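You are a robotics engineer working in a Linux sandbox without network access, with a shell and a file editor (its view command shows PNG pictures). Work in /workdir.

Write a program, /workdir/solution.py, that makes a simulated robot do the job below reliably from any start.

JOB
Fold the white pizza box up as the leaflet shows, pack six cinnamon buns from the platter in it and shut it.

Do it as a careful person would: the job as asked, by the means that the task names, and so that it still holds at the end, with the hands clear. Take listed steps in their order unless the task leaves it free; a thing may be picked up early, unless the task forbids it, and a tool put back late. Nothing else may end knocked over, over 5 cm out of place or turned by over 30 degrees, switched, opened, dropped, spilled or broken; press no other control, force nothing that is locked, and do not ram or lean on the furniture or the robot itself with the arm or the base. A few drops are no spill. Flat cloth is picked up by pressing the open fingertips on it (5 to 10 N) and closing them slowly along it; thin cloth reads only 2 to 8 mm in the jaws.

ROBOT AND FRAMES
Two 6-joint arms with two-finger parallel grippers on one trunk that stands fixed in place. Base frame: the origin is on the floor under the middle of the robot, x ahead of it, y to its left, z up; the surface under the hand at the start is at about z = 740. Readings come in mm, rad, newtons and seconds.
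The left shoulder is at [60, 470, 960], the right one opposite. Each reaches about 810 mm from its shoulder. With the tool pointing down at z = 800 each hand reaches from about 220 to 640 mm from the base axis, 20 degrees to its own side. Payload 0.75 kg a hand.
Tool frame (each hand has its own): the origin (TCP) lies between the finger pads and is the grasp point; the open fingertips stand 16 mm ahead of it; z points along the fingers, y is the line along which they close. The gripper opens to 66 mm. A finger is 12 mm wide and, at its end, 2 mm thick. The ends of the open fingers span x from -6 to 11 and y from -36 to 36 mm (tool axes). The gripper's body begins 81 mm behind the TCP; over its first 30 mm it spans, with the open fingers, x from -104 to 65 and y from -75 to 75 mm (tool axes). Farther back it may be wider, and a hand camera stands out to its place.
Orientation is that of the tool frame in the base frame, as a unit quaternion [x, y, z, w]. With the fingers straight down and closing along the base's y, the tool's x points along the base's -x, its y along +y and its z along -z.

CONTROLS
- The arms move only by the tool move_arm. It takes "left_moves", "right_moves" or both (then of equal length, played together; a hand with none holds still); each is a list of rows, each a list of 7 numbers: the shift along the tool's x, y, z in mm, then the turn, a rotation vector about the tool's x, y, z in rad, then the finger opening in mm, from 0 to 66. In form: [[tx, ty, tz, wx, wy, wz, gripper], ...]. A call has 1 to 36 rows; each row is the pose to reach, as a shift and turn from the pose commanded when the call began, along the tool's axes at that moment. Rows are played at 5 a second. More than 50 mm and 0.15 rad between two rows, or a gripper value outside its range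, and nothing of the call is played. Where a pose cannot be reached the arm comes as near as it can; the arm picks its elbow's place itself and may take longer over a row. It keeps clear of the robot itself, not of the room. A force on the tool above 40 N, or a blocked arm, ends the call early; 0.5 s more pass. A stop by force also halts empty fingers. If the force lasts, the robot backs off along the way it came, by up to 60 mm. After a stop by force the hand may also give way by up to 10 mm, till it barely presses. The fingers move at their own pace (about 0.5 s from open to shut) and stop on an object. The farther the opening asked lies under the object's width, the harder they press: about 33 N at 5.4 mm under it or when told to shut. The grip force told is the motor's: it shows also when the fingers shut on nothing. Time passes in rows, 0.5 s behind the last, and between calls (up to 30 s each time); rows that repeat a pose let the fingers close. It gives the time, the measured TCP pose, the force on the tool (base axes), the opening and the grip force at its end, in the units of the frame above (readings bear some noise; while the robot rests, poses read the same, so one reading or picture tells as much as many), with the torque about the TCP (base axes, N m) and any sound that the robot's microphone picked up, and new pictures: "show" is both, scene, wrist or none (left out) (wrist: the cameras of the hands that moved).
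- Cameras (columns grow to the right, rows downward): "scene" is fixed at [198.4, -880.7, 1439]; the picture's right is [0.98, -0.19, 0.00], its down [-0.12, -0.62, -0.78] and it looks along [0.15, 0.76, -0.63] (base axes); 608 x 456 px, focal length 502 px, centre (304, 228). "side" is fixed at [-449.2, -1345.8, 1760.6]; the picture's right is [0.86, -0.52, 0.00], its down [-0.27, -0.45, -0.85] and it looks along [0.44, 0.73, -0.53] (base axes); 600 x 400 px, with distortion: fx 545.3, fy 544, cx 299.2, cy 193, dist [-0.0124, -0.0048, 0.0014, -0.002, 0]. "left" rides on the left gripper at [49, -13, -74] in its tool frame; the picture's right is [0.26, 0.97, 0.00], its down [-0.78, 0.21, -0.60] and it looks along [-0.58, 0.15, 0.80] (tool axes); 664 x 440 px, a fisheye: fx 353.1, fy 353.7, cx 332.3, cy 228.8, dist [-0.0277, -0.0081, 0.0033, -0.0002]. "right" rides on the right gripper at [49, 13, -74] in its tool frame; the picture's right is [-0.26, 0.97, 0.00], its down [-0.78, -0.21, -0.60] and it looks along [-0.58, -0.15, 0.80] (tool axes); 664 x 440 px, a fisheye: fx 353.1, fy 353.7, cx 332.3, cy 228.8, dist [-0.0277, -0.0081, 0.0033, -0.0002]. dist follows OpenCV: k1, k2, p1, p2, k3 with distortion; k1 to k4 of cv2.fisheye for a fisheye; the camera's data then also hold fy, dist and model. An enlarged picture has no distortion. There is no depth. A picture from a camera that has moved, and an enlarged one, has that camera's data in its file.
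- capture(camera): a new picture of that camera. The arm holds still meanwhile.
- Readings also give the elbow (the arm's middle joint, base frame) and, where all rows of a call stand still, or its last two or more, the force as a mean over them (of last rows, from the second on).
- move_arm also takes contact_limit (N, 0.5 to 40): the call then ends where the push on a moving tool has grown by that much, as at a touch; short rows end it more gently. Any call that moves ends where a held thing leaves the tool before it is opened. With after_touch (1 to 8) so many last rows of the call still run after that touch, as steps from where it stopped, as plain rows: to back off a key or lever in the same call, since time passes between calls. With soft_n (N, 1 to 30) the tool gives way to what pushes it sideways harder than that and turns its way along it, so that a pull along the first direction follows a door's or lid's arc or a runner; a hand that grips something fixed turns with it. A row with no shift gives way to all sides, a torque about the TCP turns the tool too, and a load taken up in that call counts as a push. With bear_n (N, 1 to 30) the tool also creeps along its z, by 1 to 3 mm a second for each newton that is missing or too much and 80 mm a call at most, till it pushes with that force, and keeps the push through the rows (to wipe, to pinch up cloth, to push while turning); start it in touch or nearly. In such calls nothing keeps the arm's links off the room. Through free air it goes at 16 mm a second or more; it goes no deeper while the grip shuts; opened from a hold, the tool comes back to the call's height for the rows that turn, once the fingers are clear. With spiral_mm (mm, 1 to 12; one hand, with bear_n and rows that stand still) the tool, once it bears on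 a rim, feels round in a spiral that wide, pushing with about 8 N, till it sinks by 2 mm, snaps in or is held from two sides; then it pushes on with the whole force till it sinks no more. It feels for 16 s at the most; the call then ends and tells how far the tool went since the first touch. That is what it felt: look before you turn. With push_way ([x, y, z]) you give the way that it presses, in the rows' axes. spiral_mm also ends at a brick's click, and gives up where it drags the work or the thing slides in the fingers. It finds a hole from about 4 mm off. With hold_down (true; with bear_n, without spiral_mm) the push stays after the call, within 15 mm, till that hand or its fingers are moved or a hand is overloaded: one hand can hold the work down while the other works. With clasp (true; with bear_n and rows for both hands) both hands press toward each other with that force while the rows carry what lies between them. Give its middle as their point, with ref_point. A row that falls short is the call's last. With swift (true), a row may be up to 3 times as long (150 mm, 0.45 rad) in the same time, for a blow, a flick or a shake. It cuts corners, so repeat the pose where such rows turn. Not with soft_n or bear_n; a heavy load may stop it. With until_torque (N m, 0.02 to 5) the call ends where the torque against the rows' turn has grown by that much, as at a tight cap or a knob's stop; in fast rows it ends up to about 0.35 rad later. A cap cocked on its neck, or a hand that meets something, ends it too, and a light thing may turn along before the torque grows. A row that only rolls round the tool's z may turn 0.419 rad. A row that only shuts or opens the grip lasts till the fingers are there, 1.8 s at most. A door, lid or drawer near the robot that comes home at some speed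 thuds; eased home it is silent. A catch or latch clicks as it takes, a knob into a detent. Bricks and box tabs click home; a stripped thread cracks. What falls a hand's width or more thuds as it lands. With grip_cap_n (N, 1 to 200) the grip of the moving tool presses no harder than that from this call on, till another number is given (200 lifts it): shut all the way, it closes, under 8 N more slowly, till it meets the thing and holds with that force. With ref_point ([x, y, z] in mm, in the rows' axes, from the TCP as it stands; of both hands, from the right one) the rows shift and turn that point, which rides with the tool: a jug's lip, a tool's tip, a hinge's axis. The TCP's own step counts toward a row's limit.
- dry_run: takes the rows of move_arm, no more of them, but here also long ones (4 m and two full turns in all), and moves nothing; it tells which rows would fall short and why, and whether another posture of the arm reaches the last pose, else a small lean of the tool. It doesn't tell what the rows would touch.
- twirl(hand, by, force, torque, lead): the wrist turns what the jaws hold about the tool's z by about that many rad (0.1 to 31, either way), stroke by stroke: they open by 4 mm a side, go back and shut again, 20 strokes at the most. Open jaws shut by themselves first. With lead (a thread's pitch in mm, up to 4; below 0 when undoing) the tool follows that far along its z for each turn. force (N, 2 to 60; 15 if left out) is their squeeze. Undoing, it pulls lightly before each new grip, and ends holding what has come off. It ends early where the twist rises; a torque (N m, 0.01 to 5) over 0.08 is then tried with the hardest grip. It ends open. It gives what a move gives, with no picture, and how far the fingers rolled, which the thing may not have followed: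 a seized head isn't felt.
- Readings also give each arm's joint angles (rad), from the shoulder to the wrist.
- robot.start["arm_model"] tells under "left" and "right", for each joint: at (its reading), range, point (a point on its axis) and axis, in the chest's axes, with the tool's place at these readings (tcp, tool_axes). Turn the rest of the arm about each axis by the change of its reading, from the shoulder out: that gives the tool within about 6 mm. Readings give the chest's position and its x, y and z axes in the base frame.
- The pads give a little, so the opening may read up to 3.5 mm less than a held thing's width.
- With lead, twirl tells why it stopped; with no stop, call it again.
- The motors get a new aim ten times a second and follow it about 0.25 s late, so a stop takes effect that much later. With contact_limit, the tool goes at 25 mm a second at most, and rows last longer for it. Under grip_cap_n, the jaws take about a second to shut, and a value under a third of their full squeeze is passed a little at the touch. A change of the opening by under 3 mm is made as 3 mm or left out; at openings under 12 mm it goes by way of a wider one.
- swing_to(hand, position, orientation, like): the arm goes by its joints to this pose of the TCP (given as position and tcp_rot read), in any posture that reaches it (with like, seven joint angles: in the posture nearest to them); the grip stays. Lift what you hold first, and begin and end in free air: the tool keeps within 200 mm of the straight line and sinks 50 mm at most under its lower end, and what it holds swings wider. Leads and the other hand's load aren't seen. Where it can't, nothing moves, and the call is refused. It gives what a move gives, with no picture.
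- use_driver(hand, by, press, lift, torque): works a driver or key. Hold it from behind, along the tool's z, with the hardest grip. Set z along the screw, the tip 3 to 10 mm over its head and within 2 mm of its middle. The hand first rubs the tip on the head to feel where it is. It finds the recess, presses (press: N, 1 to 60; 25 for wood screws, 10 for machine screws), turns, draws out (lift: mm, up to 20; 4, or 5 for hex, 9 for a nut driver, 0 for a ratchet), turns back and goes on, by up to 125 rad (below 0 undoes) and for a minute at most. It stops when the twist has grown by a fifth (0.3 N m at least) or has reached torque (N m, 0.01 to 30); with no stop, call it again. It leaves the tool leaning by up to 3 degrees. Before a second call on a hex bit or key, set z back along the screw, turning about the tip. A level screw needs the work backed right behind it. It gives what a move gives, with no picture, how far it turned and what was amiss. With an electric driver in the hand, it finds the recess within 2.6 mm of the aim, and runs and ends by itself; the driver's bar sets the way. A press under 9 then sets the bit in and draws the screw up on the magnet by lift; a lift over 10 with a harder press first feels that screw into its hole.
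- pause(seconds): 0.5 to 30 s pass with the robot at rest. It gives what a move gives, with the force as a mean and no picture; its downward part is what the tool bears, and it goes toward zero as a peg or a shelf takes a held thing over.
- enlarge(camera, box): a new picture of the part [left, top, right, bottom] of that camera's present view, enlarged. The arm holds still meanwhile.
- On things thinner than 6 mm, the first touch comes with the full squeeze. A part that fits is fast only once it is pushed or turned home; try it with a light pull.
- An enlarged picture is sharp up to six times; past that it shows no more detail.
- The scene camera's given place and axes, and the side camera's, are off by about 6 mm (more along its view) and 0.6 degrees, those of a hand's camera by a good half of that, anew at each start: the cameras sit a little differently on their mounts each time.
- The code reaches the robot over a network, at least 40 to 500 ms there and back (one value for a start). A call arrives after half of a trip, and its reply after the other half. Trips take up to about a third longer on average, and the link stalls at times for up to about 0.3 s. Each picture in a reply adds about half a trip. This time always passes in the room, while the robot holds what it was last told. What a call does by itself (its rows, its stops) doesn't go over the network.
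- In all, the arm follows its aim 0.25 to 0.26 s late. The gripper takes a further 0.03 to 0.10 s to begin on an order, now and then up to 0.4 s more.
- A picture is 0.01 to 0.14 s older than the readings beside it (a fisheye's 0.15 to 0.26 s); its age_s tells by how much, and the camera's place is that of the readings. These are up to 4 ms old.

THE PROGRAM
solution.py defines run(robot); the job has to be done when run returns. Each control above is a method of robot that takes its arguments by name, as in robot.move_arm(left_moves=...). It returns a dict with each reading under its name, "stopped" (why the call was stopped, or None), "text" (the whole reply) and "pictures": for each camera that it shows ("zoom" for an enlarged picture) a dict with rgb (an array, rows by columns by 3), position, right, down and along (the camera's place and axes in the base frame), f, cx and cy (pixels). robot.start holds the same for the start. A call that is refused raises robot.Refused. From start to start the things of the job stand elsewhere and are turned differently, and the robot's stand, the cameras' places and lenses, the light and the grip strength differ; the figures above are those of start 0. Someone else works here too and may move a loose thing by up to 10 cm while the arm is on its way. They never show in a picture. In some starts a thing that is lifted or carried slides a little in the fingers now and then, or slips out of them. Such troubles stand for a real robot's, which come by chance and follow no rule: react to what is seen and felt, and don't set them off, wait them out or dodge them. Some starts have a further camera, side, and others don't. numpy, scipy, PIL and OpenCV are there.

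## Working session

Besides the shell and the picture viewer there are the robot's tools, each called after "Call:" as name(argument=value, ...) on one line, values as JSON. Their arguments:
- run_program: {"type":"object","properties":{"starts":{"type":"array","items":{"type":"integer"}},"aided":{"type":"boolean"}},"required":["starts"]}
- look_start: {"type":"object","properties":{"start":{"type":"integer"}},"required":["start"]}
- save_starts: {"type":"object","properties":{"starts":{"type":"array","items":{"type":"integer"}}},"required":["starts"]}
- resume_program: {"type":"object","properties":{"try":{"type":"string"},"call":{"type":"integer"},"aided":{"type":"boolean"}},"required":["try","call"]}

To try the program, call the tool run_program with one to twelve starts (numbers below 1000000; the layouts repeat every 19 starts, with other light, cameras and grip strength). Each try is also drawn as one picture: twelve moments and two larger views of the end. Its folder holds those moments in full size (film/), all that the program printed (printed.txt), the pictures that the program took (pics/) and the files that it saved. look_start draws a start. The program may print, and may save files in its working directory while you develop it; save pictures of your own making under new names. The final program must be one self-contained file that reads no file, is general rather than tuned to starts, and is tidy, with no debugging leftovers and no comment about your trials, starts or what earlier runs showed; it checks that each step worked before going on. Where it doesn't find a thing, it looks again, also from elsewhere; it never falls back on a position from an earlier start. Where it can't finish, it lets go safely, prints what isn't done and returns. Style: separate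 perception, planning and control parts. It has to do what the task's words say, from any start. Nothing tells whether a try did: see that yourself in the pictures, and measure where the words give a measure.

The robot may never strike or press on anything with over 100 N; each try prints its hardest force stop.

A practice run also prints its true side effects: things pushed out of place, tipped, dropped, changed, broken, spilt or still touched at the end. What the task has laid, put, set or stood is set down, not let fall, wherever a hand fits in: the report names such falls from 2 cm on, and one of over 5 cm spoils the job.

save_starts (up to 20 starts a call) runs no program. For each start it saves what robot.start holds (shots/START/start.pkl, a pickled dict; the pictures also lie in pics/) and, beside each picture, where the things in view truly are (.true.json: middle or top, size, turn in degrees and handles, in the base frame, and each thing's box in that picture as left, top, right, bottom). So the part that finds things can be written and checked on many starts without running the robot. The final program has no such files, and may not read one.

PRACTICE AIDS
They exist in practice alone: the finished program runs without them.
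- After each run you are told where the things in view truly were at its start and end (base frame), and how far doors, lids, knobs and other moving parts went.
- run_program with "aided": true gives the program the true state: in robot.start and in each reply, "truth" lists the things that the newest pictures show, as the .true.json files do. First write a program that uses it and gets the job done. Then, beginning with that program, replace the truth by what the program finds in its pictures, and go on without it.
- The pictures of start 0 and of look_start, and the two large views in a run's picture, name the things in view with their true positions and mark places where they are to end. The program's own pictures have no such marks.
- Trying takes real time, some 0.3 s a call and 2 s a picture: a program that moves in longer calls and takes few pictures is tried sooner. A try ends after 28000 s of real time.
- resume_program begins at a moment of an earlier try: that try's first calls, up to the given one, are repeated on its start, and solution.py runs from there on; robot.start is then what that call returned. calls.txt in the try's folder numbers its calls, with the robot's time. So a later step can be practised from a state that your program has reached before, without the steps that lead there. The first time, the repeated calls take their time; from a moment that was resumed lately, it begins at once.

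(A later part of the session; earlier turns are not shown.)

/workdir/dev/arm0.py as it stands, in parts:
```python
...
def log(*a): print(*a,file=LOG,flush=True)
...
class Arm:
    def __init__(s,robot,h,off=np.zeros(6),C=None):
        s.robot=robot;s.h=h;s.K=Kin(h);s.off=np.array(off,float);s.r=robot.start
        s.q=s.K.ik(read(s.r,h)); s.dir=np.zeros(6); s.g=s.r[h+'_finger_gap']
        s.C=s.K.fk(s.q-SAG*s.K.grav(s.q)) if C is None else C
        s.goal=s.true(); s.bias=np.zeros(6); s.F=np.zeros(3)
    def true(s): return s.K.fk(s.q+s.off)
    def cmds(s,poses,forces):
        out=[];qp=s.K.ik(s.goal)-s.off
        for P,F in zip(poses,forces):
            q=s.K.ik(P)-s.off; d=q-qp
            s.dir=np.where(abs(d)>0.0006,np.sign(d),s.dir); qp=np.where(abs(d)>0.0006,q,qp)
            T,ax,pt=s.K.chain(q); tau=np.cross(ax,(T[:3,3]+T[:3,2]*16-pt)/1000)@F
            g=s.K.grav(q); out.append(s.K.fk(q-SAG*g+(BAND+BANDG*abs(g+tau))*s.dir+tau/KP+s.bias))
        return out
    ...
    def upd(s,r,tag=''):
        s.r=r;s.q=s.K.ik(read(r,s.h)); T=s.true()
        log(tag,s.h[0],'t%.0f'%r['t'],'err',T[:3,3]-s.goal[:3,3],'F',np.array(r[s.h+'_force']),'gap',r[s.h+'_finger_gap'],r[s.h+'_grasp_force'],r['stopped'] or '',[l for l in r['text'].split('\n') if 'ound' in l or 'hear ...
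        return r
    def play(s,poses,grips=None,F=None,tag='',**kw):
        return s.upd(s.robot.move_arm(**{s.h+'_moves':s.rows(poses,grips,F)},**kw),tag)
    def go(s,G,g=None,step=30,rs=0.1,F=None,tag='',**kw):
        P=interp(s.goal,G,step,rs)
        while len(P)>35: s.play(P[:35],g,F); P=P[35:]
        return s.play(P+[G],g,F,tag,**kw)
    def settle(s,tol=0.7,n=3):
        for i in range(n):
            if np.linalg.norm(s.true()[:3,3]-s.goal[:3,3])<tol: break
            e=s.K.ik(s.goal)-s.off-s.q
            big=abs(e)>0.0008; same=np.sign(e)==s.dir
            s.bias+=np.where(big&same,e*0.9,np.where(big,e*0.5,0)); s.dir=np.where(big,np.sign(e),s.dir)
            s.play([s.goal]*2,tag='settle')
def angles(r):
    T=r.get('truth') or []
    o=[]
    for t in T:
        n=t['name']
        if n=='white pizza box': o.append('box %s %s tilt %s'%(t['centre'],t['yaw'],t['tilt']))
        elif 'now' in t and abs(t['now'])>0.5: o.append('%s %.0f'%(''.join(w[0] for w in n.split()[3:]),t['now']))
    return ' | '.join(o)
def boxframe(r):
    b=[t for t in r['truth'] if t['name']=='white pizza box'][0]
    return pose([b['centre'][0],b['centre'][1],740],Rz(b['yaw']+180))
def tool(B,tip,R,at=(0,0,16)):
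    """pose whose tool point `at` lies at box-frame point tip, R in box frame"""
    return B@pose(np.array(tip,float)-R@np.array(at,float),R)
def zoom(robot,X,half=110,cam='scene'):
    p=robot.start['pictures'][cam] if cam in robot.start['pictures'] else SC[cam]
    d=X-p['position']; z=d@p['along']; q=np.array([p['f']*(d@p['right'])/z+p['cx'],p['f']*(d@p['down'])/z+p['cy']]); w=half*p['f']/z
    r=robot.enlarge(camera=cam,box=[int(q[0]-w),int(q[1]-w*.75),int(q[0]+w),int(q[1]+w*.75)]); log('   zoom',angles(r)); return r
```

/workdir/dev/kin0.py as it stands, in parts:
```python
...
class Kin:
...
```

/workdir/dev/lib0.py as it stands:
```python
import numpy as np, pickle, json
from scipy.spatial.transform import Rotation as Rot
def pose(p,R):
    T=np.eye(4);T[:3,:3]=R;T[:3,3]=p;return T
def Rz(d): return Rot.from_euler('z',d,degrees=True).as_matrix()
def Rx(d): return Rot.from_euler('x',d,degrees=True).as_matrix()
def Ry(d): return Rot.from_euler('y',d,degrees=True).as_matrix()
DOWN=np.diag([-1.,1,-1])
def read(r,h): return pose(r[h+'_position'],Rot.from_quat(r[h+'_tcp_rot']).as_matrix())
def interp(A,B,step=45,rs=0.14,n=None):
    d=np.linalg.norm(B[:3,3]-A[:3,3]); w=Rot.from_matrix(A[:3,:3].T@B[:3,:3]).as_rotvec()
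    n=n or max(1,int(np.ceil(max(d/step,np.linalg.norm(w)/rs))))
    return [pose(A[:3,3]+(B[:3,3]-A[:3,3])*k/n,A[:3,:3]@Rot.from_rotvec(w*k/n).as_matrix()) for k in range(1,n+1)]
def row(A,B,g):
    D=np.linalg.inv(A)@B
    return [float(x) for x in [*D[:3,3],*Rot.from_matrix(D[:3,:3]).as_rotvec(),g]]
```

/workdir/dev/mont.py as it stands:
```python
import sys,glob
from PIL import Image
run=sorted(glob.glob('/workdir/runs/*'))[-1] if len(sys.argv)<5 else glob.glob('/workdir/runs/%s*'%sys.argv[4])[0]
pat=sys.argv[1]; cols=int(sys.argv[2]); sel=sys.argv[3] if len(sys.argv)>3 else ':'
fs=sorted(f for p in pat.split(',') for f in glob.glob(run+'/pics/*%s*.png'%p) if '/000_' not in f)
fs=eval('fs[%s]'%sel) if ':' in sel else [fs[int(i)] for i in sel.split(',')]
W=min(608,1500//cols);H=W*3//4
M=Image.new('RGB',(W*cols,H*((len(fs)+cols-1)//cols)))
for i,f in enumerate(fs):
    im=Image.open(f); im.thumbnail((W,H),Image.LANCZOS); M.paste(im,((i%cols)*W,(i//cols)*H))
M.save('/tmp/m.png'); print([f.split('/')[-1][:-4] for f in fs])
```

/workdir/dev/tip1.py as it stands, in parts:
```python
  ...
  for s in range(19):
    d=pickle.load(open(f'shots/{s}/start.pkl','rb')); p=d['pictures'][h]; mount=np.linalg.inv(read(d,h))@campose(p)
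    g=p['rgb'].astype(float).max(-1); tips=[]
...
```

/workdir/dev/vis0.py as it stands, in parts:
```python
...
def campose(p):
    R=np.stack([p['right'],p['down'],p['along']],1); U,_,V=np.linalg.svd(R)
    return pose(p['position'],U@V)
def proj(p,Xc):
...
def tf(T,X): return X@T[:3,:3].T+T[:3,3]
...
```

Call:
run_program(starts=[12], aided=true)

```text
start 12: the program ran to its end; ended at 106 s after 62 calls; force stops 0; side effects: none; picture: runs/007_start12/film.png
truly, at the start (base frame, mm): white pizza box middle [437.0, -230.0, 741.0], turned -178.0 degrees; cinnamon bun middle [392.0, 38.0, 762.0], turned 165.0 degrees; white pizza box inside top [437.0, -231.0, 743.0], turned -178.0 degrees; cinnamon bun middle [561.0, 63.0, 762.0], turned 73.0 degrees; cinnamon bun middle [477.0, 50.0, 762.0], turned -61.0 degrees; cinnamon bun middle [548.0, 146.0, 762.0], turned 6.0 degrees; cinnamon bun middle [380.0, 121.0, 762.0], turned 98.0 degrees; cinnamon bun middle [464.0, 133.0, 762.0], turned -128.0 degrees; white pizza box right front ear middle [305.0, -122.0, 741.0], turned to -0.0 degrees (shut 90.0, open 0.0); white pizza box right side middle [309.0, -234.0, 741.0], turned to 0.0 degrees (shut 90.0, open 0.0); white pizza box front wall middle [433.0, -116.0, 741.0], turned to -0.0 degrees (shut 90.0, open 0.0); white pizza box wall top middle [432.0, -86.0, 741.0], turned to -0.0 degrees (shut 90.0, open 0.0); white pizza box inner wall middle [431.0, -57.0, 741.0], turned to -0.0 degrees (shut 90.0, open 0.0); white pizza box right back ear middle [314.0, -347.0, 741.0], turned to 0.0 degrees (shut 90.0, open 0.0); white pizza box back wall middle [441.0, -343.0, 741.0], turned to -0.0 degrees (shut 90.0, open 0.0); platter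 middle [470.0, 92.0, 745.0], turned -82.0 degrees
truly, at the end (base frame, mm): white pizza box middle [455.0, -225.0, 742.0], turned -178.0 degrees; cinnamon bun middle [392.0, 38.0, 762.0], turned 165.0 degrees; white pizza box inside top [455.0, -226.0, 743.0], turned -178.0 degrees; cinnamon bun middle [561.0, 63.0, 762.0], turned 73.0 degrees; cinnamon bun middle [477.0, 50.0, 762.0], turned -61.0 degrees; cinnamon bun middle [548.0, 146.0, 762.0], turned 6.0 degrees; cinnamon bun middle [380.0, 121.0, 762.0], turned 98.0 degrees; cinnamon bun middle [464.0, 133.0, 762.0], turned -128.0 degrees; white pizza box right side middle [329.0, -228.0, 754.0], turned to 26.7 degrees (shut 90.0, open 0.0); white pizza box right back ear middle [332.0, -341.0, 753.0], turned to 0.0 degrees (shut 90.0, open 0.0); white pizza box right front ear middle [327.0, -116.0, 753.0], turned to -0.0 degrees (shut 90.0, open 0.0); white pizza box back wall middle [458.0, -338.0, 741.0], turned to -0.0 degrees (shut 90.0, open 0.0); white pizza box front wall middle [452.0, -112.0, 742.0], turned to 0.1 degrees (shut 90.0, open 0.0); white pizza box wall top middle [451.0, -82.0, 742.0], turned to -0.0 degrees (shut 90.0, open 0.0); white pizza box inner wall middle [450.0, -52.0, 742.0], turned to -0.0 degrees (shut 90.0, open 0.0); white pizza box right lid wing middle [343.0, -452.0, 742.0], turned to 0.0 degrees (shut 90.0, open 0.0)
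truly, parts that move: white pizza box right front ear turns from 90 (shut) to 0 (open) degrees: -0 at the start, -0 to -0 on the way, -0 at the end; white pizza box right side turns from 90 (shut) to 0 (open) degrees: 0 at the start, 0 to 56.1 on the way, 26.7 at the end; white pizza box front wall turns from 90 (shut) to 0 (open) degrees: -0 at the start, -0 to 0.1 on the way, 0.1 at the end; white pizza box wall top turns from 90 (shut) to 0 (open) degrees: -0 at the start, -0 to -0 on the way, -0 at the end; white pizza box inner wall turns from 90 (shut) to 0 (open) degrees: -0 at the start, -0 to -0 on the way, -0 at the end; white pizza box right back ear turns from 90 (shut) to 0 (open) degrees: 0 at the start, 0 to 0 on the way, 0 at the end; white pizza box back wall turns from 90 (shut) to 0 (open) degrees: -0 at the start, -0 to -0 on the way, -0 at the end; white pizza box right lid wing turns from 90 (shut) to 0 (open) degrees: 0 at the start, 0 to 0 on the way, 0 at the end
```

```bash
cd /workdir; cat $(ls -d runs/* | tail -1)/log.txt | sed 's/tilt 0//; s/box \[/[/'; python3 dev/mont.py zoom,right 4
```

```text
above r t4 err [ 1.  -1.  -0.3] F [0.8 3.  3.9] gap 66.0 0.0   [437.0, -230.0, 741.0] -178.0 
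 r t6 err [ 1.3 -1.3 -0.6] F [1.8 1.6 3.7] gap 66.0 0.0   [437.0, -230.0, 741.0] -178.0 
settle r t7 err [-0.7  0.4 -0.5] F [ 6.4  5.4 -5.8] gap 66.0 0.0   [437.0, -230.0, 741.0] -178.0 
settle r t8 err [-0.1 -1.3 -0.4] F [ 3.5  3.2 -6.2] gap 66.0 0.0   [437.0, -230.0, 741.0] -178.0 
settle r t10 err [-0.3 -0.4 -0.1] F [-2.3 -0.8 -4.8] gap 66.0 0.0   [437.0, -230.0, 741.0] -178.0 
touch r t11 err [1.2 0.9 0.7] F [-1.5 -0.2  3.4] gap 66.0 0.0   [437.0, -230.0, 741.0] -178.0 
press r t12 err [1.3 0.8 0.4] F [-2.9 -2.2 13.7] gap 66.0 0.0   [437.0, -230.0, 741.0] -178.0 
close r t14 err [-1.2  0.7  0.6] F [-7.2 -4.7 16.4] gap 58.8 4.5   [436.0, -229.0, 741.0] -178.0 
cap r t20 err [-0.9  0.8  0.6] F [-5.9 -3.5 14.6] gap 58.4 8.8   [436.0, -229.0, 741.0] -178.0 
tilt0 r t21 err [-1.   0.7  0.6] F [-7.4 -5.8 14.5] gap 58.4 8.7   [436.0, -229.0, 741.0] -178.0  | rs 3
tilt3 r t22 err [-0.8  0.8  0.7] F [-6.7 -5.2 14.2] gap 58.4 8.7   [436.0, -229.0, 741.0] -178.0  | rs 6
tilt6 r t24 err [-0.5  0.8  0.8] F [-8.  -4.9 13.3] gap 58.2 8.1   [436.0, -229.0, 741.0] -178.0  | rs 10
tilt10 r t25 err [-0.6  0.6  0.6] F [-7.3 -5.3 15.3] gap 58.0 7.6   [436.0, -229.0, 741.0] -178.0  | rs 14
tilt15 r t27 err [-0.4  0.6  0.8] F [-8.4 -4.7 15.6] gap 57.6 6.6   [436.0, -229.0, 741.0] -178.0  | rs 20
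tilt20 r t28 err [-0.   0.6  0.7] F [-7.7 -4.6 13.6] gap 57.4 5.5   [436.0, -229.0, 741.0] -178.0  | rs 25
tilt30 r t30 err [ 1.5 -0.9 -3.5] F [-1.3 -0.9  5.4] gap 36.8 0.0   [433.0, -229.0, 741.0] -177.0  | rs 7
   zoom [433.0, -229.0, 741.0] -177.0  | rs 7
open r t33 err [-4.   0.6  3. ] F [-6.4 -2.6 14.9] gap 63.8 0.1   [440.0, -227.0, 741.0] -178.0  | rs 7
up r t34 err [-1.4 -1.3  0.2] F [-1.1  0.8 -5.9] gap 66.0 0.1   [442.0, -228.0, 742.0] -178.0  | rs 7
   zoom [442.0, -228.0, 742.0] -178.0  | rs 7
above r t37 err [-0.3 -0.2 -0.1] F [ 5.3  4.6 -4.9] gap 66.0 0.0   [442.0, -228.0, 742.0] -178.0  | rs 7
 r t38 err [-0.1  0.7 -0.1] F [1.7 0.9 4.3] gap 66.0 0.0   [442.0, -228.0, 742.0] -178.0  | rs 7
settle r t40 err [-2.  -1.1 -0.7] F [-6.  -5.1  3.2] gap 66.0 0.1   [442.0, -228.0, 742.0] -178.0  | rs 7
settle r t41 err [ 0.  -0.5 -1. ] F [-3.6 -2.4  2.1] gap 66.0 0.0   [442.0, -228.0, 742.0] -178.0  | rs 7
settle r t42 err [1.1 0.1 0.6] F [ 1.   0.2 -5.7] gap 66.0 0.1   [442.0, -228.0, 742.0] -178.0  | rs 7
touch r t44 err [1.8 0.8 1.1] F [-3.  -4.4  4.4] gap 66.0 0.0   [442.0, -228.0, 742.0] -178.0  | rs 7
press r t45 err [2.  1.1 0.5] F [-5.4 -5.1 12.5] gap 66.0 0.0   [442.0, -228.0, 742.0] -178.0  | rs 7
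close r t46 err [-0.4  0.8  0.8] F [-9.  -6.1 13.6] gap 60.0 6.0   [441.0, -227.0, 741.0] -178.0  | rs 7
cap r t52 err [0.  0.9 0.9] F [-8.3 -4.9 14.3] gap 60.0 5.8   [441.0, -227.0, 741.0] -178.0  | rs 7
tilt0 r t54 err [-0.2  1.   0.7] F [-8.2 -4.8 12.5] gap 60.0 5.2   [441.0, -227.0, 741.0] -178.0  | rs 10
tilt3 r t55 err [0.1 1.  0.8] F [-7.2 -5.  11.7] gap 59.6 5.2   [441.0, -227.0, 741.0] -178.0  | rs 13
tilt6 r t57 err [-0.3  1.   0.8] F [-7.3 -4.3 11.5] gap 58.4 5.6   [441.0, -227.0, 741.0] -178.0  | rs 17
tilt10 r t58 err [-0.1  1.3  0.7] F [-9.4 -5.4 11.8] gap 58.0 4.6   [441.0, -227.0, 741.0] -178.0  | rs 21
tilt15 r t60 err [-0.6  1.   0.7] F [-8.  -5.5 13.4] gap 56.8 5.0   [441.0, -227.0, 741.0] -178.0  | rs 26
tilt20 r t62 err [-1.8  1.1  0.2] F [-5.7 -3.  12.2] gap 50.0 6.1   [444.0, -227.0, 741.0] -178.0  | rs 23
tilt30 r t64 err [-1.6  0.8 -0.2] F [-10.8  -5.9  11.8] gap 49.8 5.7   [444.0, -227.0, 741.0] -178.0  | rs 33
tilt40 r t67 err [ 1.   0.2 -4.6] F [-2.3 -1.1  3.1] gap 36.4 0.1   [443.0, -227.0, 742.0] -178.0  | rs 15
   zoom [443.0, -227.0, 742.0] -178.0  | rs 15
open r t69 err [-2.7  0.5  3.2] F [-5.  -2.9 17.9] gap 63.2 0.0   [448.0, -226.0, 741.0] -178.0  | rs 13
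up r t70 err [2.7 1.6 2. ] F [ 5.3  2.9 -6. ] gap 66.0 0.0   [450.0, -226.0, 742.0] -178.0  | rs 13
   zoom [450.0, -226.0, 742.0] -178.0  | rs 13
above r t73 err [1.8 1.5 1.3] F [ 7.4  5.1 -4.9] gap 66.0 0.0   [450.0, -226.0, 742.0] -178.0  | rs 13
 r t75 err [1.  1.4 2.1] F [1.6 1.5 3.8] gap 66.0 0.1   [450.0, -226.0, 742.0] -178.0  | rs 13
settle r t76 err [ 0.2  0.6 -0.6] F [3.1 2.  3.6] gap 66.0 0.0   [450.0, -226.0, 742.0] -178.0  | rs 13
settle r t77 err [ 0.1 -1.5 -1. ] F [ 6.1  5.  -5.2] gap 66.0 0.1   [450.0, -226.0, 742.0] -178.0  | rs 13
settle r t78 err [-0.5 -1.1  0.3] F [-1.   0.7 -6. ] gap 66.0 0.0   [450.0, -226.0, 742.0] -178.0  | rs 13
touch r t80 err [ 0.1 -0.7  0.6] F [-4.2 -3.   5. ] gap 66.0 0.0   [450.0, -226.0, 742.0] -178.0  | rs 13
press r t81 err [ 1.  -0.5  0.4] F [-7.2 -6.1 12.5] gap 65.6 0.0   [450.0, -226.0, 741.0] -178.0  | rs 13
close r t82 err [ 0.8 -0.6  0.5] F [-7.5 -5.4 15. ] gap 56.8 0.0   [450.0, -226.0, 741.0] -178.0  | rs 13
cap r t88 err [ 1.2 -0.6  0.7] F [-6.7 -3.9 15.7] gap 56.2 8.3   [450.0, -226.0, 741.0] -178.0  | rs 14
tilt0 r t90 err [ 1.1 -0.5  0.4] F [-7.2 -5.3 13.9] gap 56.2 8.0   [450.0, -225.0, 741.0] -178.0  | rs 16
tilt3 r t91 err [ 1.3 -0.6  0.6] F [-7.4 -4.1 13.3] gap 56.0 6.4   [450.0, -225.0, 741.0] -178.0  | rs 20
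tilt6 r t92 err [ 1.5 -0.6  0.8] F [-6.7 -5.8 12.5] gap 55.8 6.5   [450.0, -225.0, 741.0] -178.0  | rs 23
tilt10 r t94 err [ 1.5 -0.8  0.5] F [-7.2 -4.1 12.9] gap 55.4 5.0   [450.0, -225.0, 741.0] -178.0  | rs 28
tilt15 r t96 err [ 1.2 -0.6  0.2] F [-7.7 -5.3 12.8] gap 53.6 5.1   [450.0, -225.0, 741.0] -178.0  | rs 33
tilt20 r t97 err [-0.7 -0.7 -0.4] F [-7.  -5.2 11.6] gap 49.0 5.1   [451.0, -225.0, 741.0] -178.0  | rs 36
tilt30 r t99 err [-0.9 -0.5 -1.3] F [-9.5 -6.5 11.5] gap 48.2 7.5   [451.0, -225.0, 741.0] -178.0  | rs 46
tilt40 r t101 err [-1.  -0.7 -1.8] F [-9.3 -4.9  9.8] gap 48.2 6.9   [451.0, -225.0, 741.0] -178.0  | rs 56
   zoom [451.0, -225.0, 741.0] -178.0  | rs 56
open r t104 err [-3.4  0.2  3.9] F [-2.5 -1.2  8.6] gap 64.4 0.0   [454.0, -225.0, 741.0] -178.0  | rs 27
up r t105 err [ 0.8 -0.4  0. ] F [-0.1  0.3 -5.9] gap 65.6 0.1   [455.0, -225.0, 742.0] -178.0  | rs 27
   zoom [455.0, -225.0, 742.0] -178.0  | rs 27
['022_zoom', '025_zoom', '048_zoom', '052_zoom', '075_zoom', '079_zoom']
```

```bash
cd /workdir
python3 - <<'EOF'
s=open('/workdir/dev/arm0.py').read()
s=s.replace("'box %s %s tilt %s'%(t['centre'],t['yaw'],t['tilt'])","'[%.0f %.0f %.0f %.0f t%s]'%(*t['centre'],(t['yaw']%360)-180,t['tilt'])")
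s=s.replace("'err',T[:3,3]-s.goal[:3,3],'F',np.array(r[s.h+'_force']),'gap',","'e%.0f,%.0f,%.0f'%tuple(T[:3,3]-s.goal[:3,3]),'F%.0f,%.0f,%.0f'%tuple(r[s.h+'_force']),'g',")
s=s.replace("        log(tag,s.h[0]","        if (tag and tag!='settle') or r['stopped'] or 'ound' in r['text']: log(tag,s.h[0]")
s=s.replace("    p=robot.start['pictures'][cam] if cam in robot.start['pictures'] else SC[cam]\n","    if cam not in SC: SC[cam]=robot.capture(camera=cam)['pictures'][cam]\n    p=SC[cam]\n")
s=s.replace("def zoom(","SC={}\ndef zoom(")
s=s.replace("        s.robot=robot;s.h=h;s.K=Kin(h);s.off=np.array(off,float);s.r=robot.start\n","        s.robot=robot;s.h=h;s.K=Kin(h);s.off=np.array(off,float);s.r=robot.start if h+'_position' in robot.start else robot.pause(seconds=0.5)\n")
open('/workdir/dev/arm0.py','w').write(s)
EOF
tail -3 runs/007_start12/calls.txt
cat > solution.py <<'EOF'
import sys; sys.path.insert(0,'/workdir/dev')
from arm0 import *
def run(robot):
    B=boxframe(robot.start)
    R=Arm(robot,'right',np.radians([0,-.22,.34,-.53,.08,1.27]))
    R0=Rz(90)@DOWN   # tool y = -u
    L=53.5;th=27
    for target in (90,110,125,140,140,140):
        a=min(24,L*np.sin(np.radians(th))-2)
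        def P(t,a):
            # edge sticks at depth a on the outer finger, tool vertical
            t=np.radians(t); gap=min(66,a/max(np.tan(t),1e-3)+3/np.sin(t)) if t<1.57 else 3
            e=np.array([-101.5-L*np.cos(t)-1.4*np.sin(t),0,1.4+L*np.sin(t)])
            return e,gap
        e,gap=P(th,a); g0=min(66,gap+16)
        T0=tool(B,e+[gap/2,0,0],R0,(0,0,16-a))
        R.go(pose([0,0,50],np.eye(3))@T0,g0,grip_cap_n=15); R.go(T0,step=10); R.settle()
        ts=np.linspace(th,90,10); poses=[];gs=[]
        for t in ts:
            e,gap=P(t,a); poses.append(tool(B,e+[gap/2,0,0],R0,(0,0,16-a))); gs.append(gap)
        R.play(poses+poses[-1:]*2,gs+[0,0],tag='gripped')
        G=R.goal; H=B@pose([-101.5,0,1.4],np.eye(3))
        rot=lambda d:H@pose([0,0,0],Ry(d))@np.linalg.inv(H)@G
        R.play([rot(d) for d in np.linspace(0,target-90,12)],tag='fold%d'%target)
        if target==125: zoom(robot,B[:3,3]+[-80,0,40],160)
        R.play([rot(d) for d in np.linspace(target-90,max(-15,target-90-40),10)],tag='back')
        R.play([R.goal]*2,40,tag='open')
        R.go(R.goal@pose([0,0,-50],np.eye(3)))
        r=robot.pause(seconds=3); R.upd(r,'rest'); B=boxframe(r)
        th=[t['now'] for t in r['truth'] if t['name'].endswith('right side')][0]; th=min(th,88)
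    zoom(robot,B[:3,3]+[-80,0,40],160)
EOF
```

```text
60 103.8 s move_arm
61 105.2 s move_arm
62 105.5 s enlarge
```

Call:
resume_program(try="007_start12", call=62, aided=true)

```text
start 12: the program crashed; ended at 208 s after 43 calls; force stops 0; side effects: buns box right side is still touched; picture: runs/008_start12/film.png
truly, at the start (base frame, mm): white pizza box middle [437.0, -230.0, 741.0], turned -178.0 degrees; cinnamon bun middle [392.0, 38.0, 762.0], turned 165.0 degrees; white pizza box inside top [437.0, -231.0, 743.0], turned -178.0 degrees; cinnamon bun middle [561.0, 63.0, 762.0], turned 73.0 degrees; cinnamon bun middle [477.0, 50.0, 762.0], turned -61.0 degrees; cinnamon bun middle [548.0, 146.0, 762.0], turned 6.0 degrees; cinnamon bun middle [380.0, 121.0, 762.0], turned 98.0 degrees; cinnamon bun middle [464.0, 133.0, 762.0], turned -128.0 degrees; white pizza box right front ear middle [305.0, -122.0, 741.0], turned to -0.0 degrees (shut 90.0, open 0.0); white pizza box right side middle [309.0, -234.0, 741.0], turned to 0.0 degrees (shut 90.0, open 0.0); white pizza box front wall middle [433.0, -116.0, 741.0], turned to -0.0 degrees (shut 90.0, open 0.0); white pizza box wall top middle [432.0, -86.0, 741.0], turned to -0.0 degrees (shut 90.0, open 0.0); white pizza box inner wall middle [431.0, -57.0, 741.0], turned to -0.0 degrees (shut 90.0, open 0.0); white pizza box right back ear middle [314.0, -347.0, 741.0], turned to 0.0 degrees (shut 90.0, open 0.0); white pizza box back wall middle [441.0, -343.0, 741.0], turned to -0.0 degrees (shut 90.0, open 0.0); platter middle [470.0, 92.0, 745.0], turned -82.0 degrees
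truly, at the end (base frame, mm): white pizza box middle [541.0, -226.0, 743.0], turned 179.0 degrees; cinnamon bun middle [392.0, 38.0, 762.0], turned 165.0 degrees; white pizza box inside top [541.0, -228.0, 744.0], turned 179.0 degrees; cinnamon bun middle [561.0, 63.0, 762.0], turned 73.0 degrees; cinnamon bun middle [477.0, 50.0, 762.0], turned -61.0 degrees; cinnamon bun middle [548.0, 146.0, 762.0], turned 6.0 degrees; cinnamon bun middle [380.0, 121.0, 762.0], turned 98.0 degrees; cinnamon bun middle [464.0, 133.0, 762.0], turned -128.0 degrees; white pizza box right side middle [439.0, -224.0, 771.0], turned to 88.4 degrees (shut 90.0, open 0.0); white pizza box right front ear middle [441.0, -111.0, 771.0], turned to -0.1 degrees (shut 90.0, open 0.0); white pizza box right back ear middle [436.0, -336.0, 771.0], turned to -0.1 degrees (shut 90.0, open 0.0); white pizza box front wall middle [543.0, -113.0, 743.0], turned to 0.1 degrees (shut 90.0, open 0.0); white pizza box back wall middle [538.0, -339.0, 743.0], turned to -0.2 degrees (shut 90.0, open 0.0); white pizza box wall top middle [544.0, -83.0, 743.0], turned to 0.0 degrees (shut 90.0, open 0.0); white pizza box inner wall middle [545.0, -54.0, 743.0], turned to 0.0 degrees (shut 90.0, open 0.0); white pizza box right lid wing middle [418.0, -448.0, 744.0], turned to 0.1 degrees (shut 90.0, open 0.0)
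truly, parts that move: white pizza box right front ear turns from 90 (shut) to 0 (open) degrees: -0 at the start, -0.1 to -0 on the way, -0.1 at the end; white pizza box right side turns from 90 (shut) to 0 (open) degrees: 0 at the start, 0 to 99.3 on the way, 88.4 at the end; white pizza box front wall turns from 90 (shut) to 0 (open) degrees: -0 at the start, -0 to 0.1 on the way, 0.1 at the end; white pizza box wall top turns from 90 (shut) to 0 (open) degrees: -0 at the start, -0 to -0 on the way, 0 at the end; white pizza box inner wall turns from 90 (shut) to 0 (open) degrees: -0 at the start, -0 to -0 on the way, 0 at the end; white pizza box right back ear turns from 90 (shut) to 0 (open) degrees: 0 at the start, -0.1 to 0 on the way, -0.1 at the end; white pizza box back wall turns from 90 (shut) to 0 (open) degrees: -0 at the start, -0.2 to -0 on the way, -0.2 at the end; white pizza box right lid wing turns from 90 (shut) to 0 (open) degrees: 0 at the start, 0 to 0.1 on the way, 0.1 at the end
Traceback (most recent call last):
  File "solution.py", line 24, in run
    R.play([rot(d) for d in np.linspace(0,target-90,12)],tag='fold%d'%target)
    ~~~~~~^^^^^^^^^^^^^^^^^^^^^^^^^^^^^^^^^^^^^^^^^^^^^^^^^^^^^^^^^^^^^^^^^^^
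  File "/workdir/dev/arm0.py", line 35, in play
    return s.upd(s.robot.move_arm(**{s.h+'_moves':s.rows(poses,grips,F)},**kw),tag)
                                                  ~~~~~~^^^^^^^^^^^^^^^
  File "/workdir/dev/arm0.py", line 27, in rows
    Cs=s.cmds(poses,forces); rows=[row(s.C,C,float(np.clip(g,0,66))) for C,g in zip(Cs,grips)]
  File "/workdir/dev/arm0.py", line 20, in cmds
    q=s.K.ik(P)-s.off; d=q-qp
      ~~~~~~~~~^~~~~~
TypeError: unsupported operand type(s) for -: 'NoneType' and 'float'
```

```bash
cd /workdir; cat $(ls -d runs/* | tail -1)/log.txt; python3 dev/mont.py zoom 3 -2:
```

```text
gripped r t117 e0,-0,-0 F-6,-4,3 g 10.2 14.1   [483 -223 741 1 t0] | rs 53
fold90 r t120 e0,0,-0 F-5,-3,2 g 10.0 12.9   [484 -223 742 1 t0] | rs 53
back r t123 e3,1,2 F5,3,-2 g 5.6 16.6   [477 -223 742 2 t0] | rs 54
open r t126 e3,0,3 F-1,-1,1 g 39.8 0.1   [483 -224 742 1 t0] | rs 28
rest r t131 e0,-1,-1 F5,5,-4 g 39.8 0.1   [483 -224 742 1 t0] | rs 28
gripped r t140 e-0,-2,-1 F-6,-5,3 g 0.0 25.6   [506 -226 741 -1 t0] | rs 27
fold110 r t143 e-1,0,-1 F-11,-5,3 g 0.0 25.8   [506 -226 741 -1 t0] | rs 27
back r t146 e1,-0,-0 F8,6,-6 g 0.0 26.0   [506 -226 741 -1 t0] | rs 27
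open r t148 e1,-1,0 F-1,-1,0 g 40.0 0.0   [503 -226 742 0 t0] | rs 24
rest r t153 e-1,-1,-1 F7,5,-5 g 40.0 0.0   [503 -226 742 0 t0] | rs 24
gripped r t161 e-0,0,-1 F-4,-2,1 g 0.0 0.0   [519 -228 742 -1 t0] | rs 26
fold125 r t164 e-1,0,-0 F-14,-6,3 g 0.0 0.0   [519 -228 742 -1 t0] | rs 26
   zoom [519 -228 742 -1 t0] | rs 26
back r t167 e0,1,-0 F8,6,-6 g 0.0 0.2   [519 -228 742 -1 t0] | rs 26
open r t170 e-1,-1,-1 F-3,-1,-0 g 40.0 0.1   [519 -228 742 -1 t0] | rs 26
rest r t175 e-0,0,0 F1,-0,-5 g 40.0 0.0   [519 -228 742 -1 t0] | rs 26
gripped r t182 e-0,1,-1 F-9,-5,2 g 10.2 12.8   [547 -227 742 -1 t0] | rs 53
fold140 r t186 e6,0,21 F-7,-5,18 g 9.6 19.4   [547 -226 741 -1 t0] | rs 99 | ls 1
back r t189 e2,1,8 F9,5,1 g 5.2 16.5   [539 -226 741 -2 t0] | rs 77
open r t191 e2,1,9 F0,-1,-0 g 40.2 0.2   [540 -226 742 -2 t0] | rs 55
rest r t196 e-7,1,3 F-0,-0,-5 g 40.0 0.1   [540 -226 742 -2 t0] | rs 50
gripped r t208 e-1,0,2 F-7,-4,3 g 2.2 17.5   [541 -226 743 -1 t1] | rs 88
['080_zoom', '112_zoom']
```

```bash
cd /workdir
cat > dev/top.py <<'EOF'
import sys; sys.path.insert(0,'/workdir/dev')
from vis0 import *
tiles=[]
for s in range(19):
    d=pickle.load(open(f'shots/{s}/start.pkl','rb')); p=d['pictures']['scene']
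    xs=np.arange(900,100,-3.5); ys=np.arange(330,-740,-3.5); Y,X=np.meshgrid(ys,xs)
    q=proj(p,tf(np.linalg.inv(campose(p)),np.stack([X,Y,0*X+740],-1))).astype(np.float32)
    im=cv2.remap(p['rgb'][...,::-1].copy(),q[...,0],q[...,1],cv2.INTER_LINEAR)
    for x in range(200,900,100): cv2.line(im,(0,int((900-x)/3.5)),(1000 if x in (200,600) else 8,int((900-x)/3.5)),(0,0,255),1)
    for y in range(-700,301,100): cv2.line(im,(int((330-y)/3.5),0),(int((330-y)/3.5),1000 if y==0 else 8),(0,0,255),1)
    cv2.putText(im,str(s),(12,25),0,0.7,(0,255,255),2); tiles.append(im)
tiles.append(tiles[0]*0)
cv2.imwrite('/tmp/m.png',np.vstack([np.hstack(tiles[i:i+5]) for i in range(0,20,5)]))
EOF
python3 dev/top.py
```

```text
(no output)
```

View /tmp/m.png

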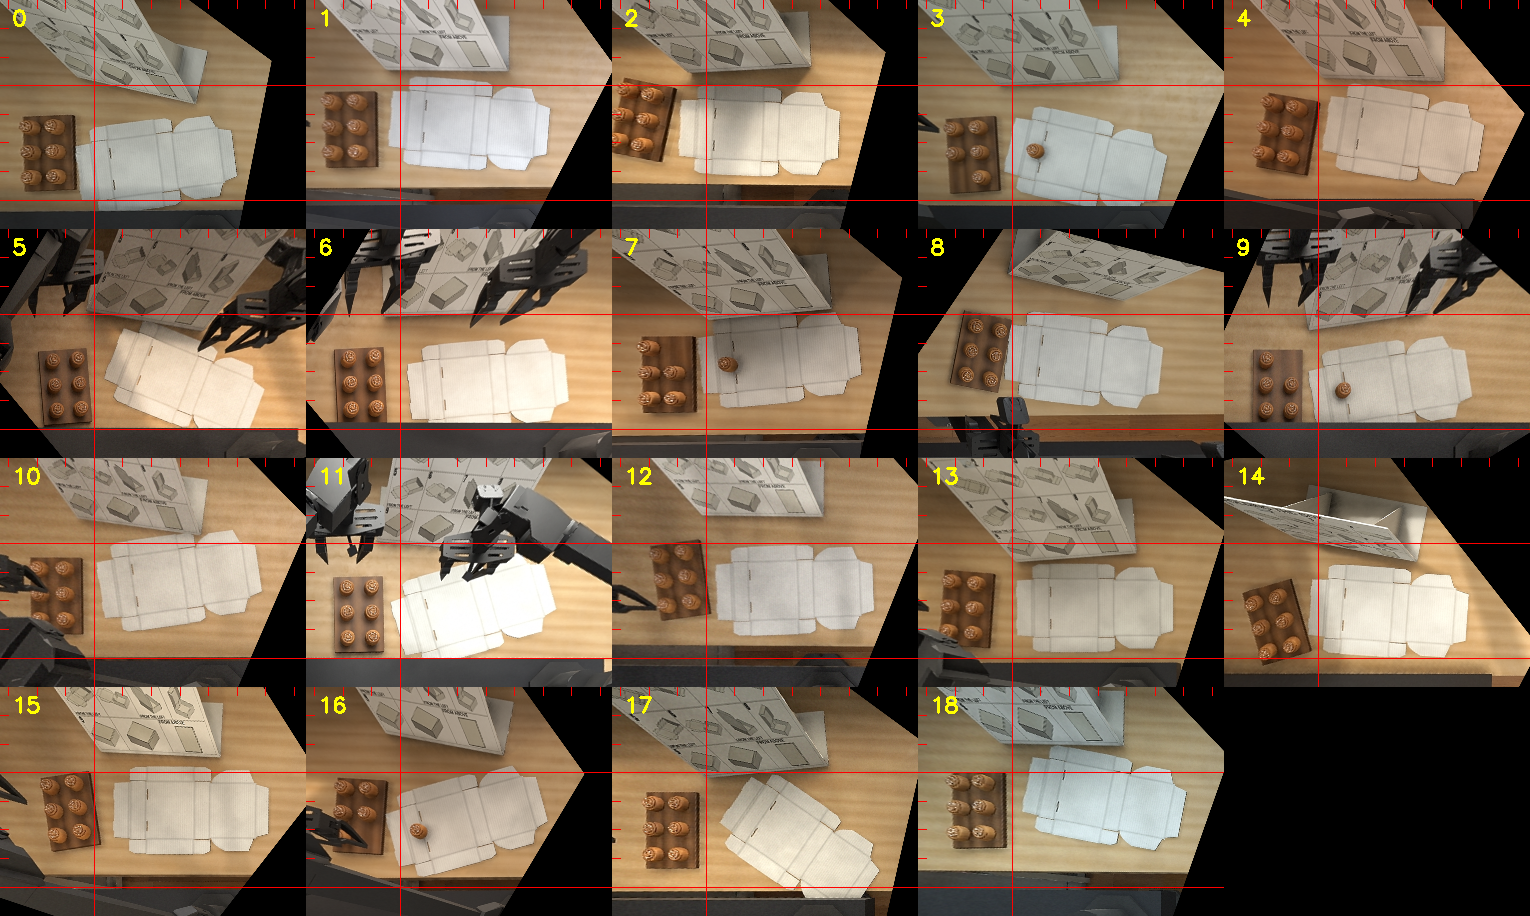

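```bash
cd /workdir
cat > solution.py <<'EOF'
import sys; sys.path.insert(0,'/workdir/dev')
from arm0 import *
def run(robot):
    B=boxframe(robot.start)
    R=Arm(robot,'right',np.radians([0,-.22,.34,-.53,.08,1.27]))
    R0=Rz(90)@DOWN   # tool y = -u
    L=53.5; d=6; F=[0,0,-12]
    def P(z,tilt,gap,d=d):
        return tool(B,[-101.5+d,0,2.8+z],Ry(tilt)@R0,(0,-gap/2-(2 if tilt>0 else 0)*min(1,tilt/10),16))
    gap=lambda:R.r['right_finger_gap']
    R.go(P(30,-2.4,66),66,grip_cap_n=9); R.go(P(6,-2.4,66),step=8); R.settle()
    R.go(P(0,-2.4,66),step=3); R.play([R.goal]*2,F=F,tag='press')
    g=66
    for rep,top in enumerate((18,30,45,50,50,50)):
        # close till contact
        for k in range(20):
            g-=3.2; R.play([P(0,-2.4,g)],g,F=F)
            if R.r['right_grasp_force']>3 or g<4: break
        g=gap(); R.play([P(0,-2.4,g)],0,F=F,tag='cap'); g=gap()
        if g<12: break
        for t in np.linspace(-2.4,top,4)[1:]:
            R.go(P(0,t,g),0,rs=0.05,F=F,tag='tilt%d'%t); g=gap()
        if rep in (0,1,2,3): zoom(robot,B[:3,3]+[-110,0,30],70)
        R.go(P(0,top*0.4,g),0,rs=0.08,F=F)
        g2=min(66,g+12)
        R.play([P(0,top*.4,x) for x in np.linspace(g,g2,4)[1:]],np.linspace(g,g2,4)[1:],F=F); g=g2
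        R.go(P(0,-2.4,g),g,rs=0.08,F=F,tag='rest')
    zoom(robot,B[:3,3]+[-110,0,30],70)
EOF
```

```text
(no output)
```

Call:
run_program(starts=[12], aided=true)

```text
start 12: the program ran to its end; ended at 31 s after 22 calls; force stops 0; side effects: buns box right side is still touched; picture: runs/009_start12/film.png
truly, at the start (base frame, mm): white pizza box middle [437.0, -230.0, 741.0], turned -178.0 degrees; cinnamon bun middle [392.0, 38.0, 762.0], turned 165.0 degrees; white pizza box inside top [437.0, -231.0, 743.0], turned -178.0 degrees; cinnamon bun middle [561.0, 63.0, 762.0], turned 73.0 degrees; cinnamon bun middle [477.0, 50.0, 762.0], turned -61.0 degrees; cinnamon bun middle [548.0, 146.0, 762.0], turned 6.0 degrees; cinnamon bun middle [380.0, 121.0, 762.0], turned 98.0 degrees; cinnamon bun middle [464.0, 133.0, 762.0], turned -128.0 degrees; white pizza box right front ear middle [305.0, -122.0, 741.0], turned to -0.0 degrees (shut 90.0, open 0.0); white pizza box right side middle [309.0, -234.0, 741.0], turned to 0.0 degrees (shut 90.0, open 0.0); white pizza box front wall middle [433.0, -116.0, 741.0], turned to -0.0 degrees (shut 90.0, open 0.0); white pizza box wall top middle [432.0, -86.0, 741.0], turned to -0.0 degrees (shut 90.0, open 0.0); white pizza box inner wall middle [431.0, -57.0, 741.0], turned to -0.0 degrees (shut 90.0, open 0.0); white pizza box right back ear middle [314.0, -347.0, 741.0], turned to 0.0 degrees (shut 90.0, open 0.0); white pizza box back wall middle [441.0, -343.0, 741.0], turned to -0.0 degrees (shut 90.0, open 0.0); platter middle [470.0, 92.0, 745.0], turned -82.0 degrees
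truly, at the end (base frame, mm): white pizza box middle [455.0, -227.0, 741.0], turned -178.0 degrees; cinnamon bun middle [392.0, 38.0, 762.0], turned 165.0 degrees; white pizza box inside top [455.0, -229.0, 743.0], turned -178.0 degrees; cinnamon bun middle [561.0, 63.0, 762.0], turned 73.0 degrees; cinnamon bun middle [477.0, 50.0, 762.0], turned -61.0 degrees; cinnamon bun middle [548.0, 146.0, 762.0], turned 6.0 degrees; cinnamon bun middle [380.0, 121.0, 762.0], turned 98.0 degrees; cinnamon bun middle [464.0, 133.0, 762.0], turned -128.0 degrees; white pizza box right side middle [326.0, -231.0, 741.0], turned to -0.0 degrees (shut 90.0, open 0.0); white pizza box right back ear middle [330.0, -343.0, 742.0], turned to 0.3 degrees (shut 90.0, open 0.0); white pizza box right front ear middle [324.0, -118.0, 742.0], turned to 0.1 degrees (shut 90.0, open 0.0); white pizza box back wall middle [458.0, -341.0, 742.0], turned to 0.0 degrees (shut 90.0, open 0.0); white pizza box front wall middle [452.0, -114.0, 742.0], turned to 0.1 degrees (shut 90.0, open 0.0); white pizza box wall top middle [451.0, -84.0, 742.0], turned to 0.0 degrees (shut 90.0, open 0.0); white pizza box inner wall middle [450.0, -55.0, 742.0], turned to 0.0 degrees (shut 90.0, open 0.0); white pizza box right lid wing middle [343.0, -455.0, 742.0], turned to 0.0 degrees (shut 90.0, open 0.0)
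truly, parts that move: white pizza box right front ear turns from 90 (shut) to 0 (open) degrees: -0 at the start, -0 to 0.1 on the way, 0.1 at the end; white pizza box right side turns from 90 (shut) to 0 (open) degrees: 0 at the start, 0 to 0.5 on the way, -0 at the end; white pizza box front wall turns from 90 (shut) to 0 (open) degrees: -0 at the start, -0 to 0.1 on the way, 0.1 at the end; white pizza box wall top turns from 90 (shut) to 0 (open) degrees: -0 at the start, -0 to -0 on the way, 0 at the end; white pizza box inner wall turns from 90 (shut) to 0 (open) degrees: -0 at the start, -0 to -0 on the way, 0 at the end; white pizza box right back ear turns from 90 (shut) to 0 (open) degrees: 0 at the start, 0 to 0.3 on the way, 0.3 at the end; white pizza box back wall turns from 90 (shut) to 0 (open) degrees: -0 at the start, -0 to -0 on the way, 0 at the end; white pizza box right lid wing turns from 90 (shut) to 0 (open) degrees: 0 at the start, 0 to 0 on the way, 0 at the end
```

```bash
cd /workdir; cat $(ls -d runs/* | tail -1)/log.txt; python3 dev/mont.py zoom 5
```

```text
press r t12 e1,-1,0 F-7,-5,19 g 65.6 0.2   [437 -229 741 2 t0]
cap r t17 e-3,-1,1 F1,2,2 g 48.2 2.2   [440 -229 741 2 t0]
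tilt4 r t19 e1,-0,-0 F-4,-2,16 g 27.6 0.1   [443 -228 741 2 t0]
tilt11 r t20 e0,-1,-3 F-6,-3,10 g 0.0 25.1   [440 -229 741 2 t0]
tilt18 r t22 e-10,0,-1 F-15,-8,21 g 0.0 24.7   [443 -228 742 2 t0]
   zoom [443 -228 742 2 t0]
rest r t28 e-3,0,1 F6,6,2 g 12.4 0.4   [450 -228 741 2 t0]
cap r t30 e-5,0,1 F-2,-0,23 g 0.0 19.0   [455 -227 741 2 t0]
   zoom [455 -227 741 2 t0]
['020_zoom', '027_zoom']
```

View /tmp/m.png

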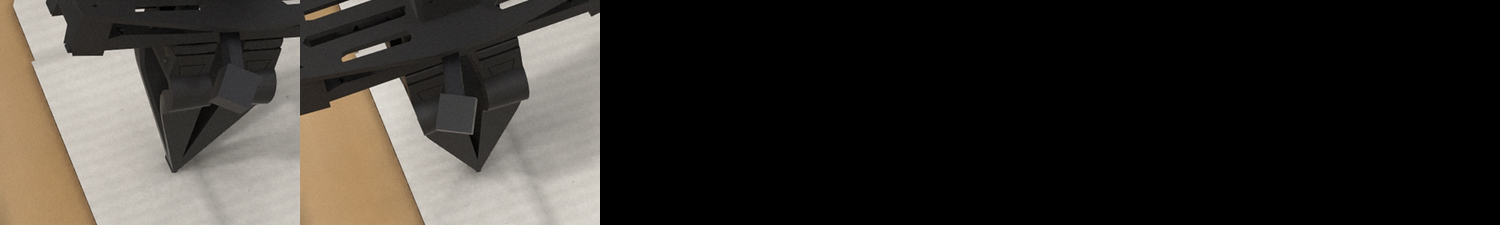

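```bash
cd /workdir
python3 - <<'EOF'
s=open('/workdir/dev/arm0.py').read()
s=s.replace("'g',r[s.h+'_finger_gap']","'h%.1f,%.1f'%s.tips(),'g',r[s.h+'_finger_gap']")
s=s.replace("    def cmds(","    def tips(s):\n        T=s.true();g=s.r[s.h+'_finger_gap']/2\n        return tuple((T@[0,y,16,1])[2]-740 for y in (-g,g))\n    def cmds(")
s=s.replace("            if np.linalg.norm(s.true()[:3,3]-s.goal[:3,3])<tol: break","            if np.linalg.norm(s.true()[:3,3]-s.goal[:3,3])<tol and Rot.from_matrix(s.true()[:3,:3].T@s.goal[:3,:3]).magnitude()<0.005: break")
open('/workdir/dev/arm0.py','w').write(s)
EOF
cat > solution.py <<'EOF'
import sys; sys.path.insert(0,'/workdir/dev')
from arm0 import *
def run(robot):
    B=boxframe(robot.start)
    R=Arm(robot,'right',np.radians([0,-.22,.34,-.53,.08,1.27]))
    R0=Rz(90)@DOWN   # tool y = -u
    D=[]
    for ax,an in ((3,0),(-3,0),(12,0),(25,0),(45,0),(-25,0),(5,8),(5,-8),(5,22),(5,-22),(5,40),(5,-35)):
        Rm=Ry(ax)@R0@Ry(an); y=-33 if ax>0 else 33
        P=lambda z:tool(B,[-40,0,2.8+z],Rm,(0,y,16))
        R.go(P(25),66); R.go(P(4),step=8); R.go(P(1),step=2,F=[0,0,-4]); R.play([P(0)]*2,F=[0,0,-8])
        T=R.true(); n=-T[2,:3]; h=(T@[0,y,16,1])[2]-742.8
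        log(ax,an,'n',np.round(n,2).tolist(),'h %.2f'%h,R.r['right_force'],R.r['right_finger_gap']); 
        R.go(P(25))
    L=53.5; d=6; F=[0,0,-12]
    def P(z,tilt,gap,d=d):
        return tool(B,[-101.5+d,0,2.8+z],Ry(tilt)@R0,(0,-gap/2,16))
    gap=lambda:R.r['right_finger_gap']
    R.go(P(30,-2.4,66),66,grip_cap_n=9); R.go(P(6,-2.4,66),step=8); R.settle()
    R.go(P(0,-2.4,66),step=3,tag='touch'); R.play([R.goal]*2,F=F,tag='press')
    g=66
    for k in range(5):
        g-=3.2; R.play([P(0,-2.4,g)],g,F=F,tag='close')
        zoom(robot,(B@[-155,0,0,1])[:3],25)
EOF
```

```text
(no output)
```

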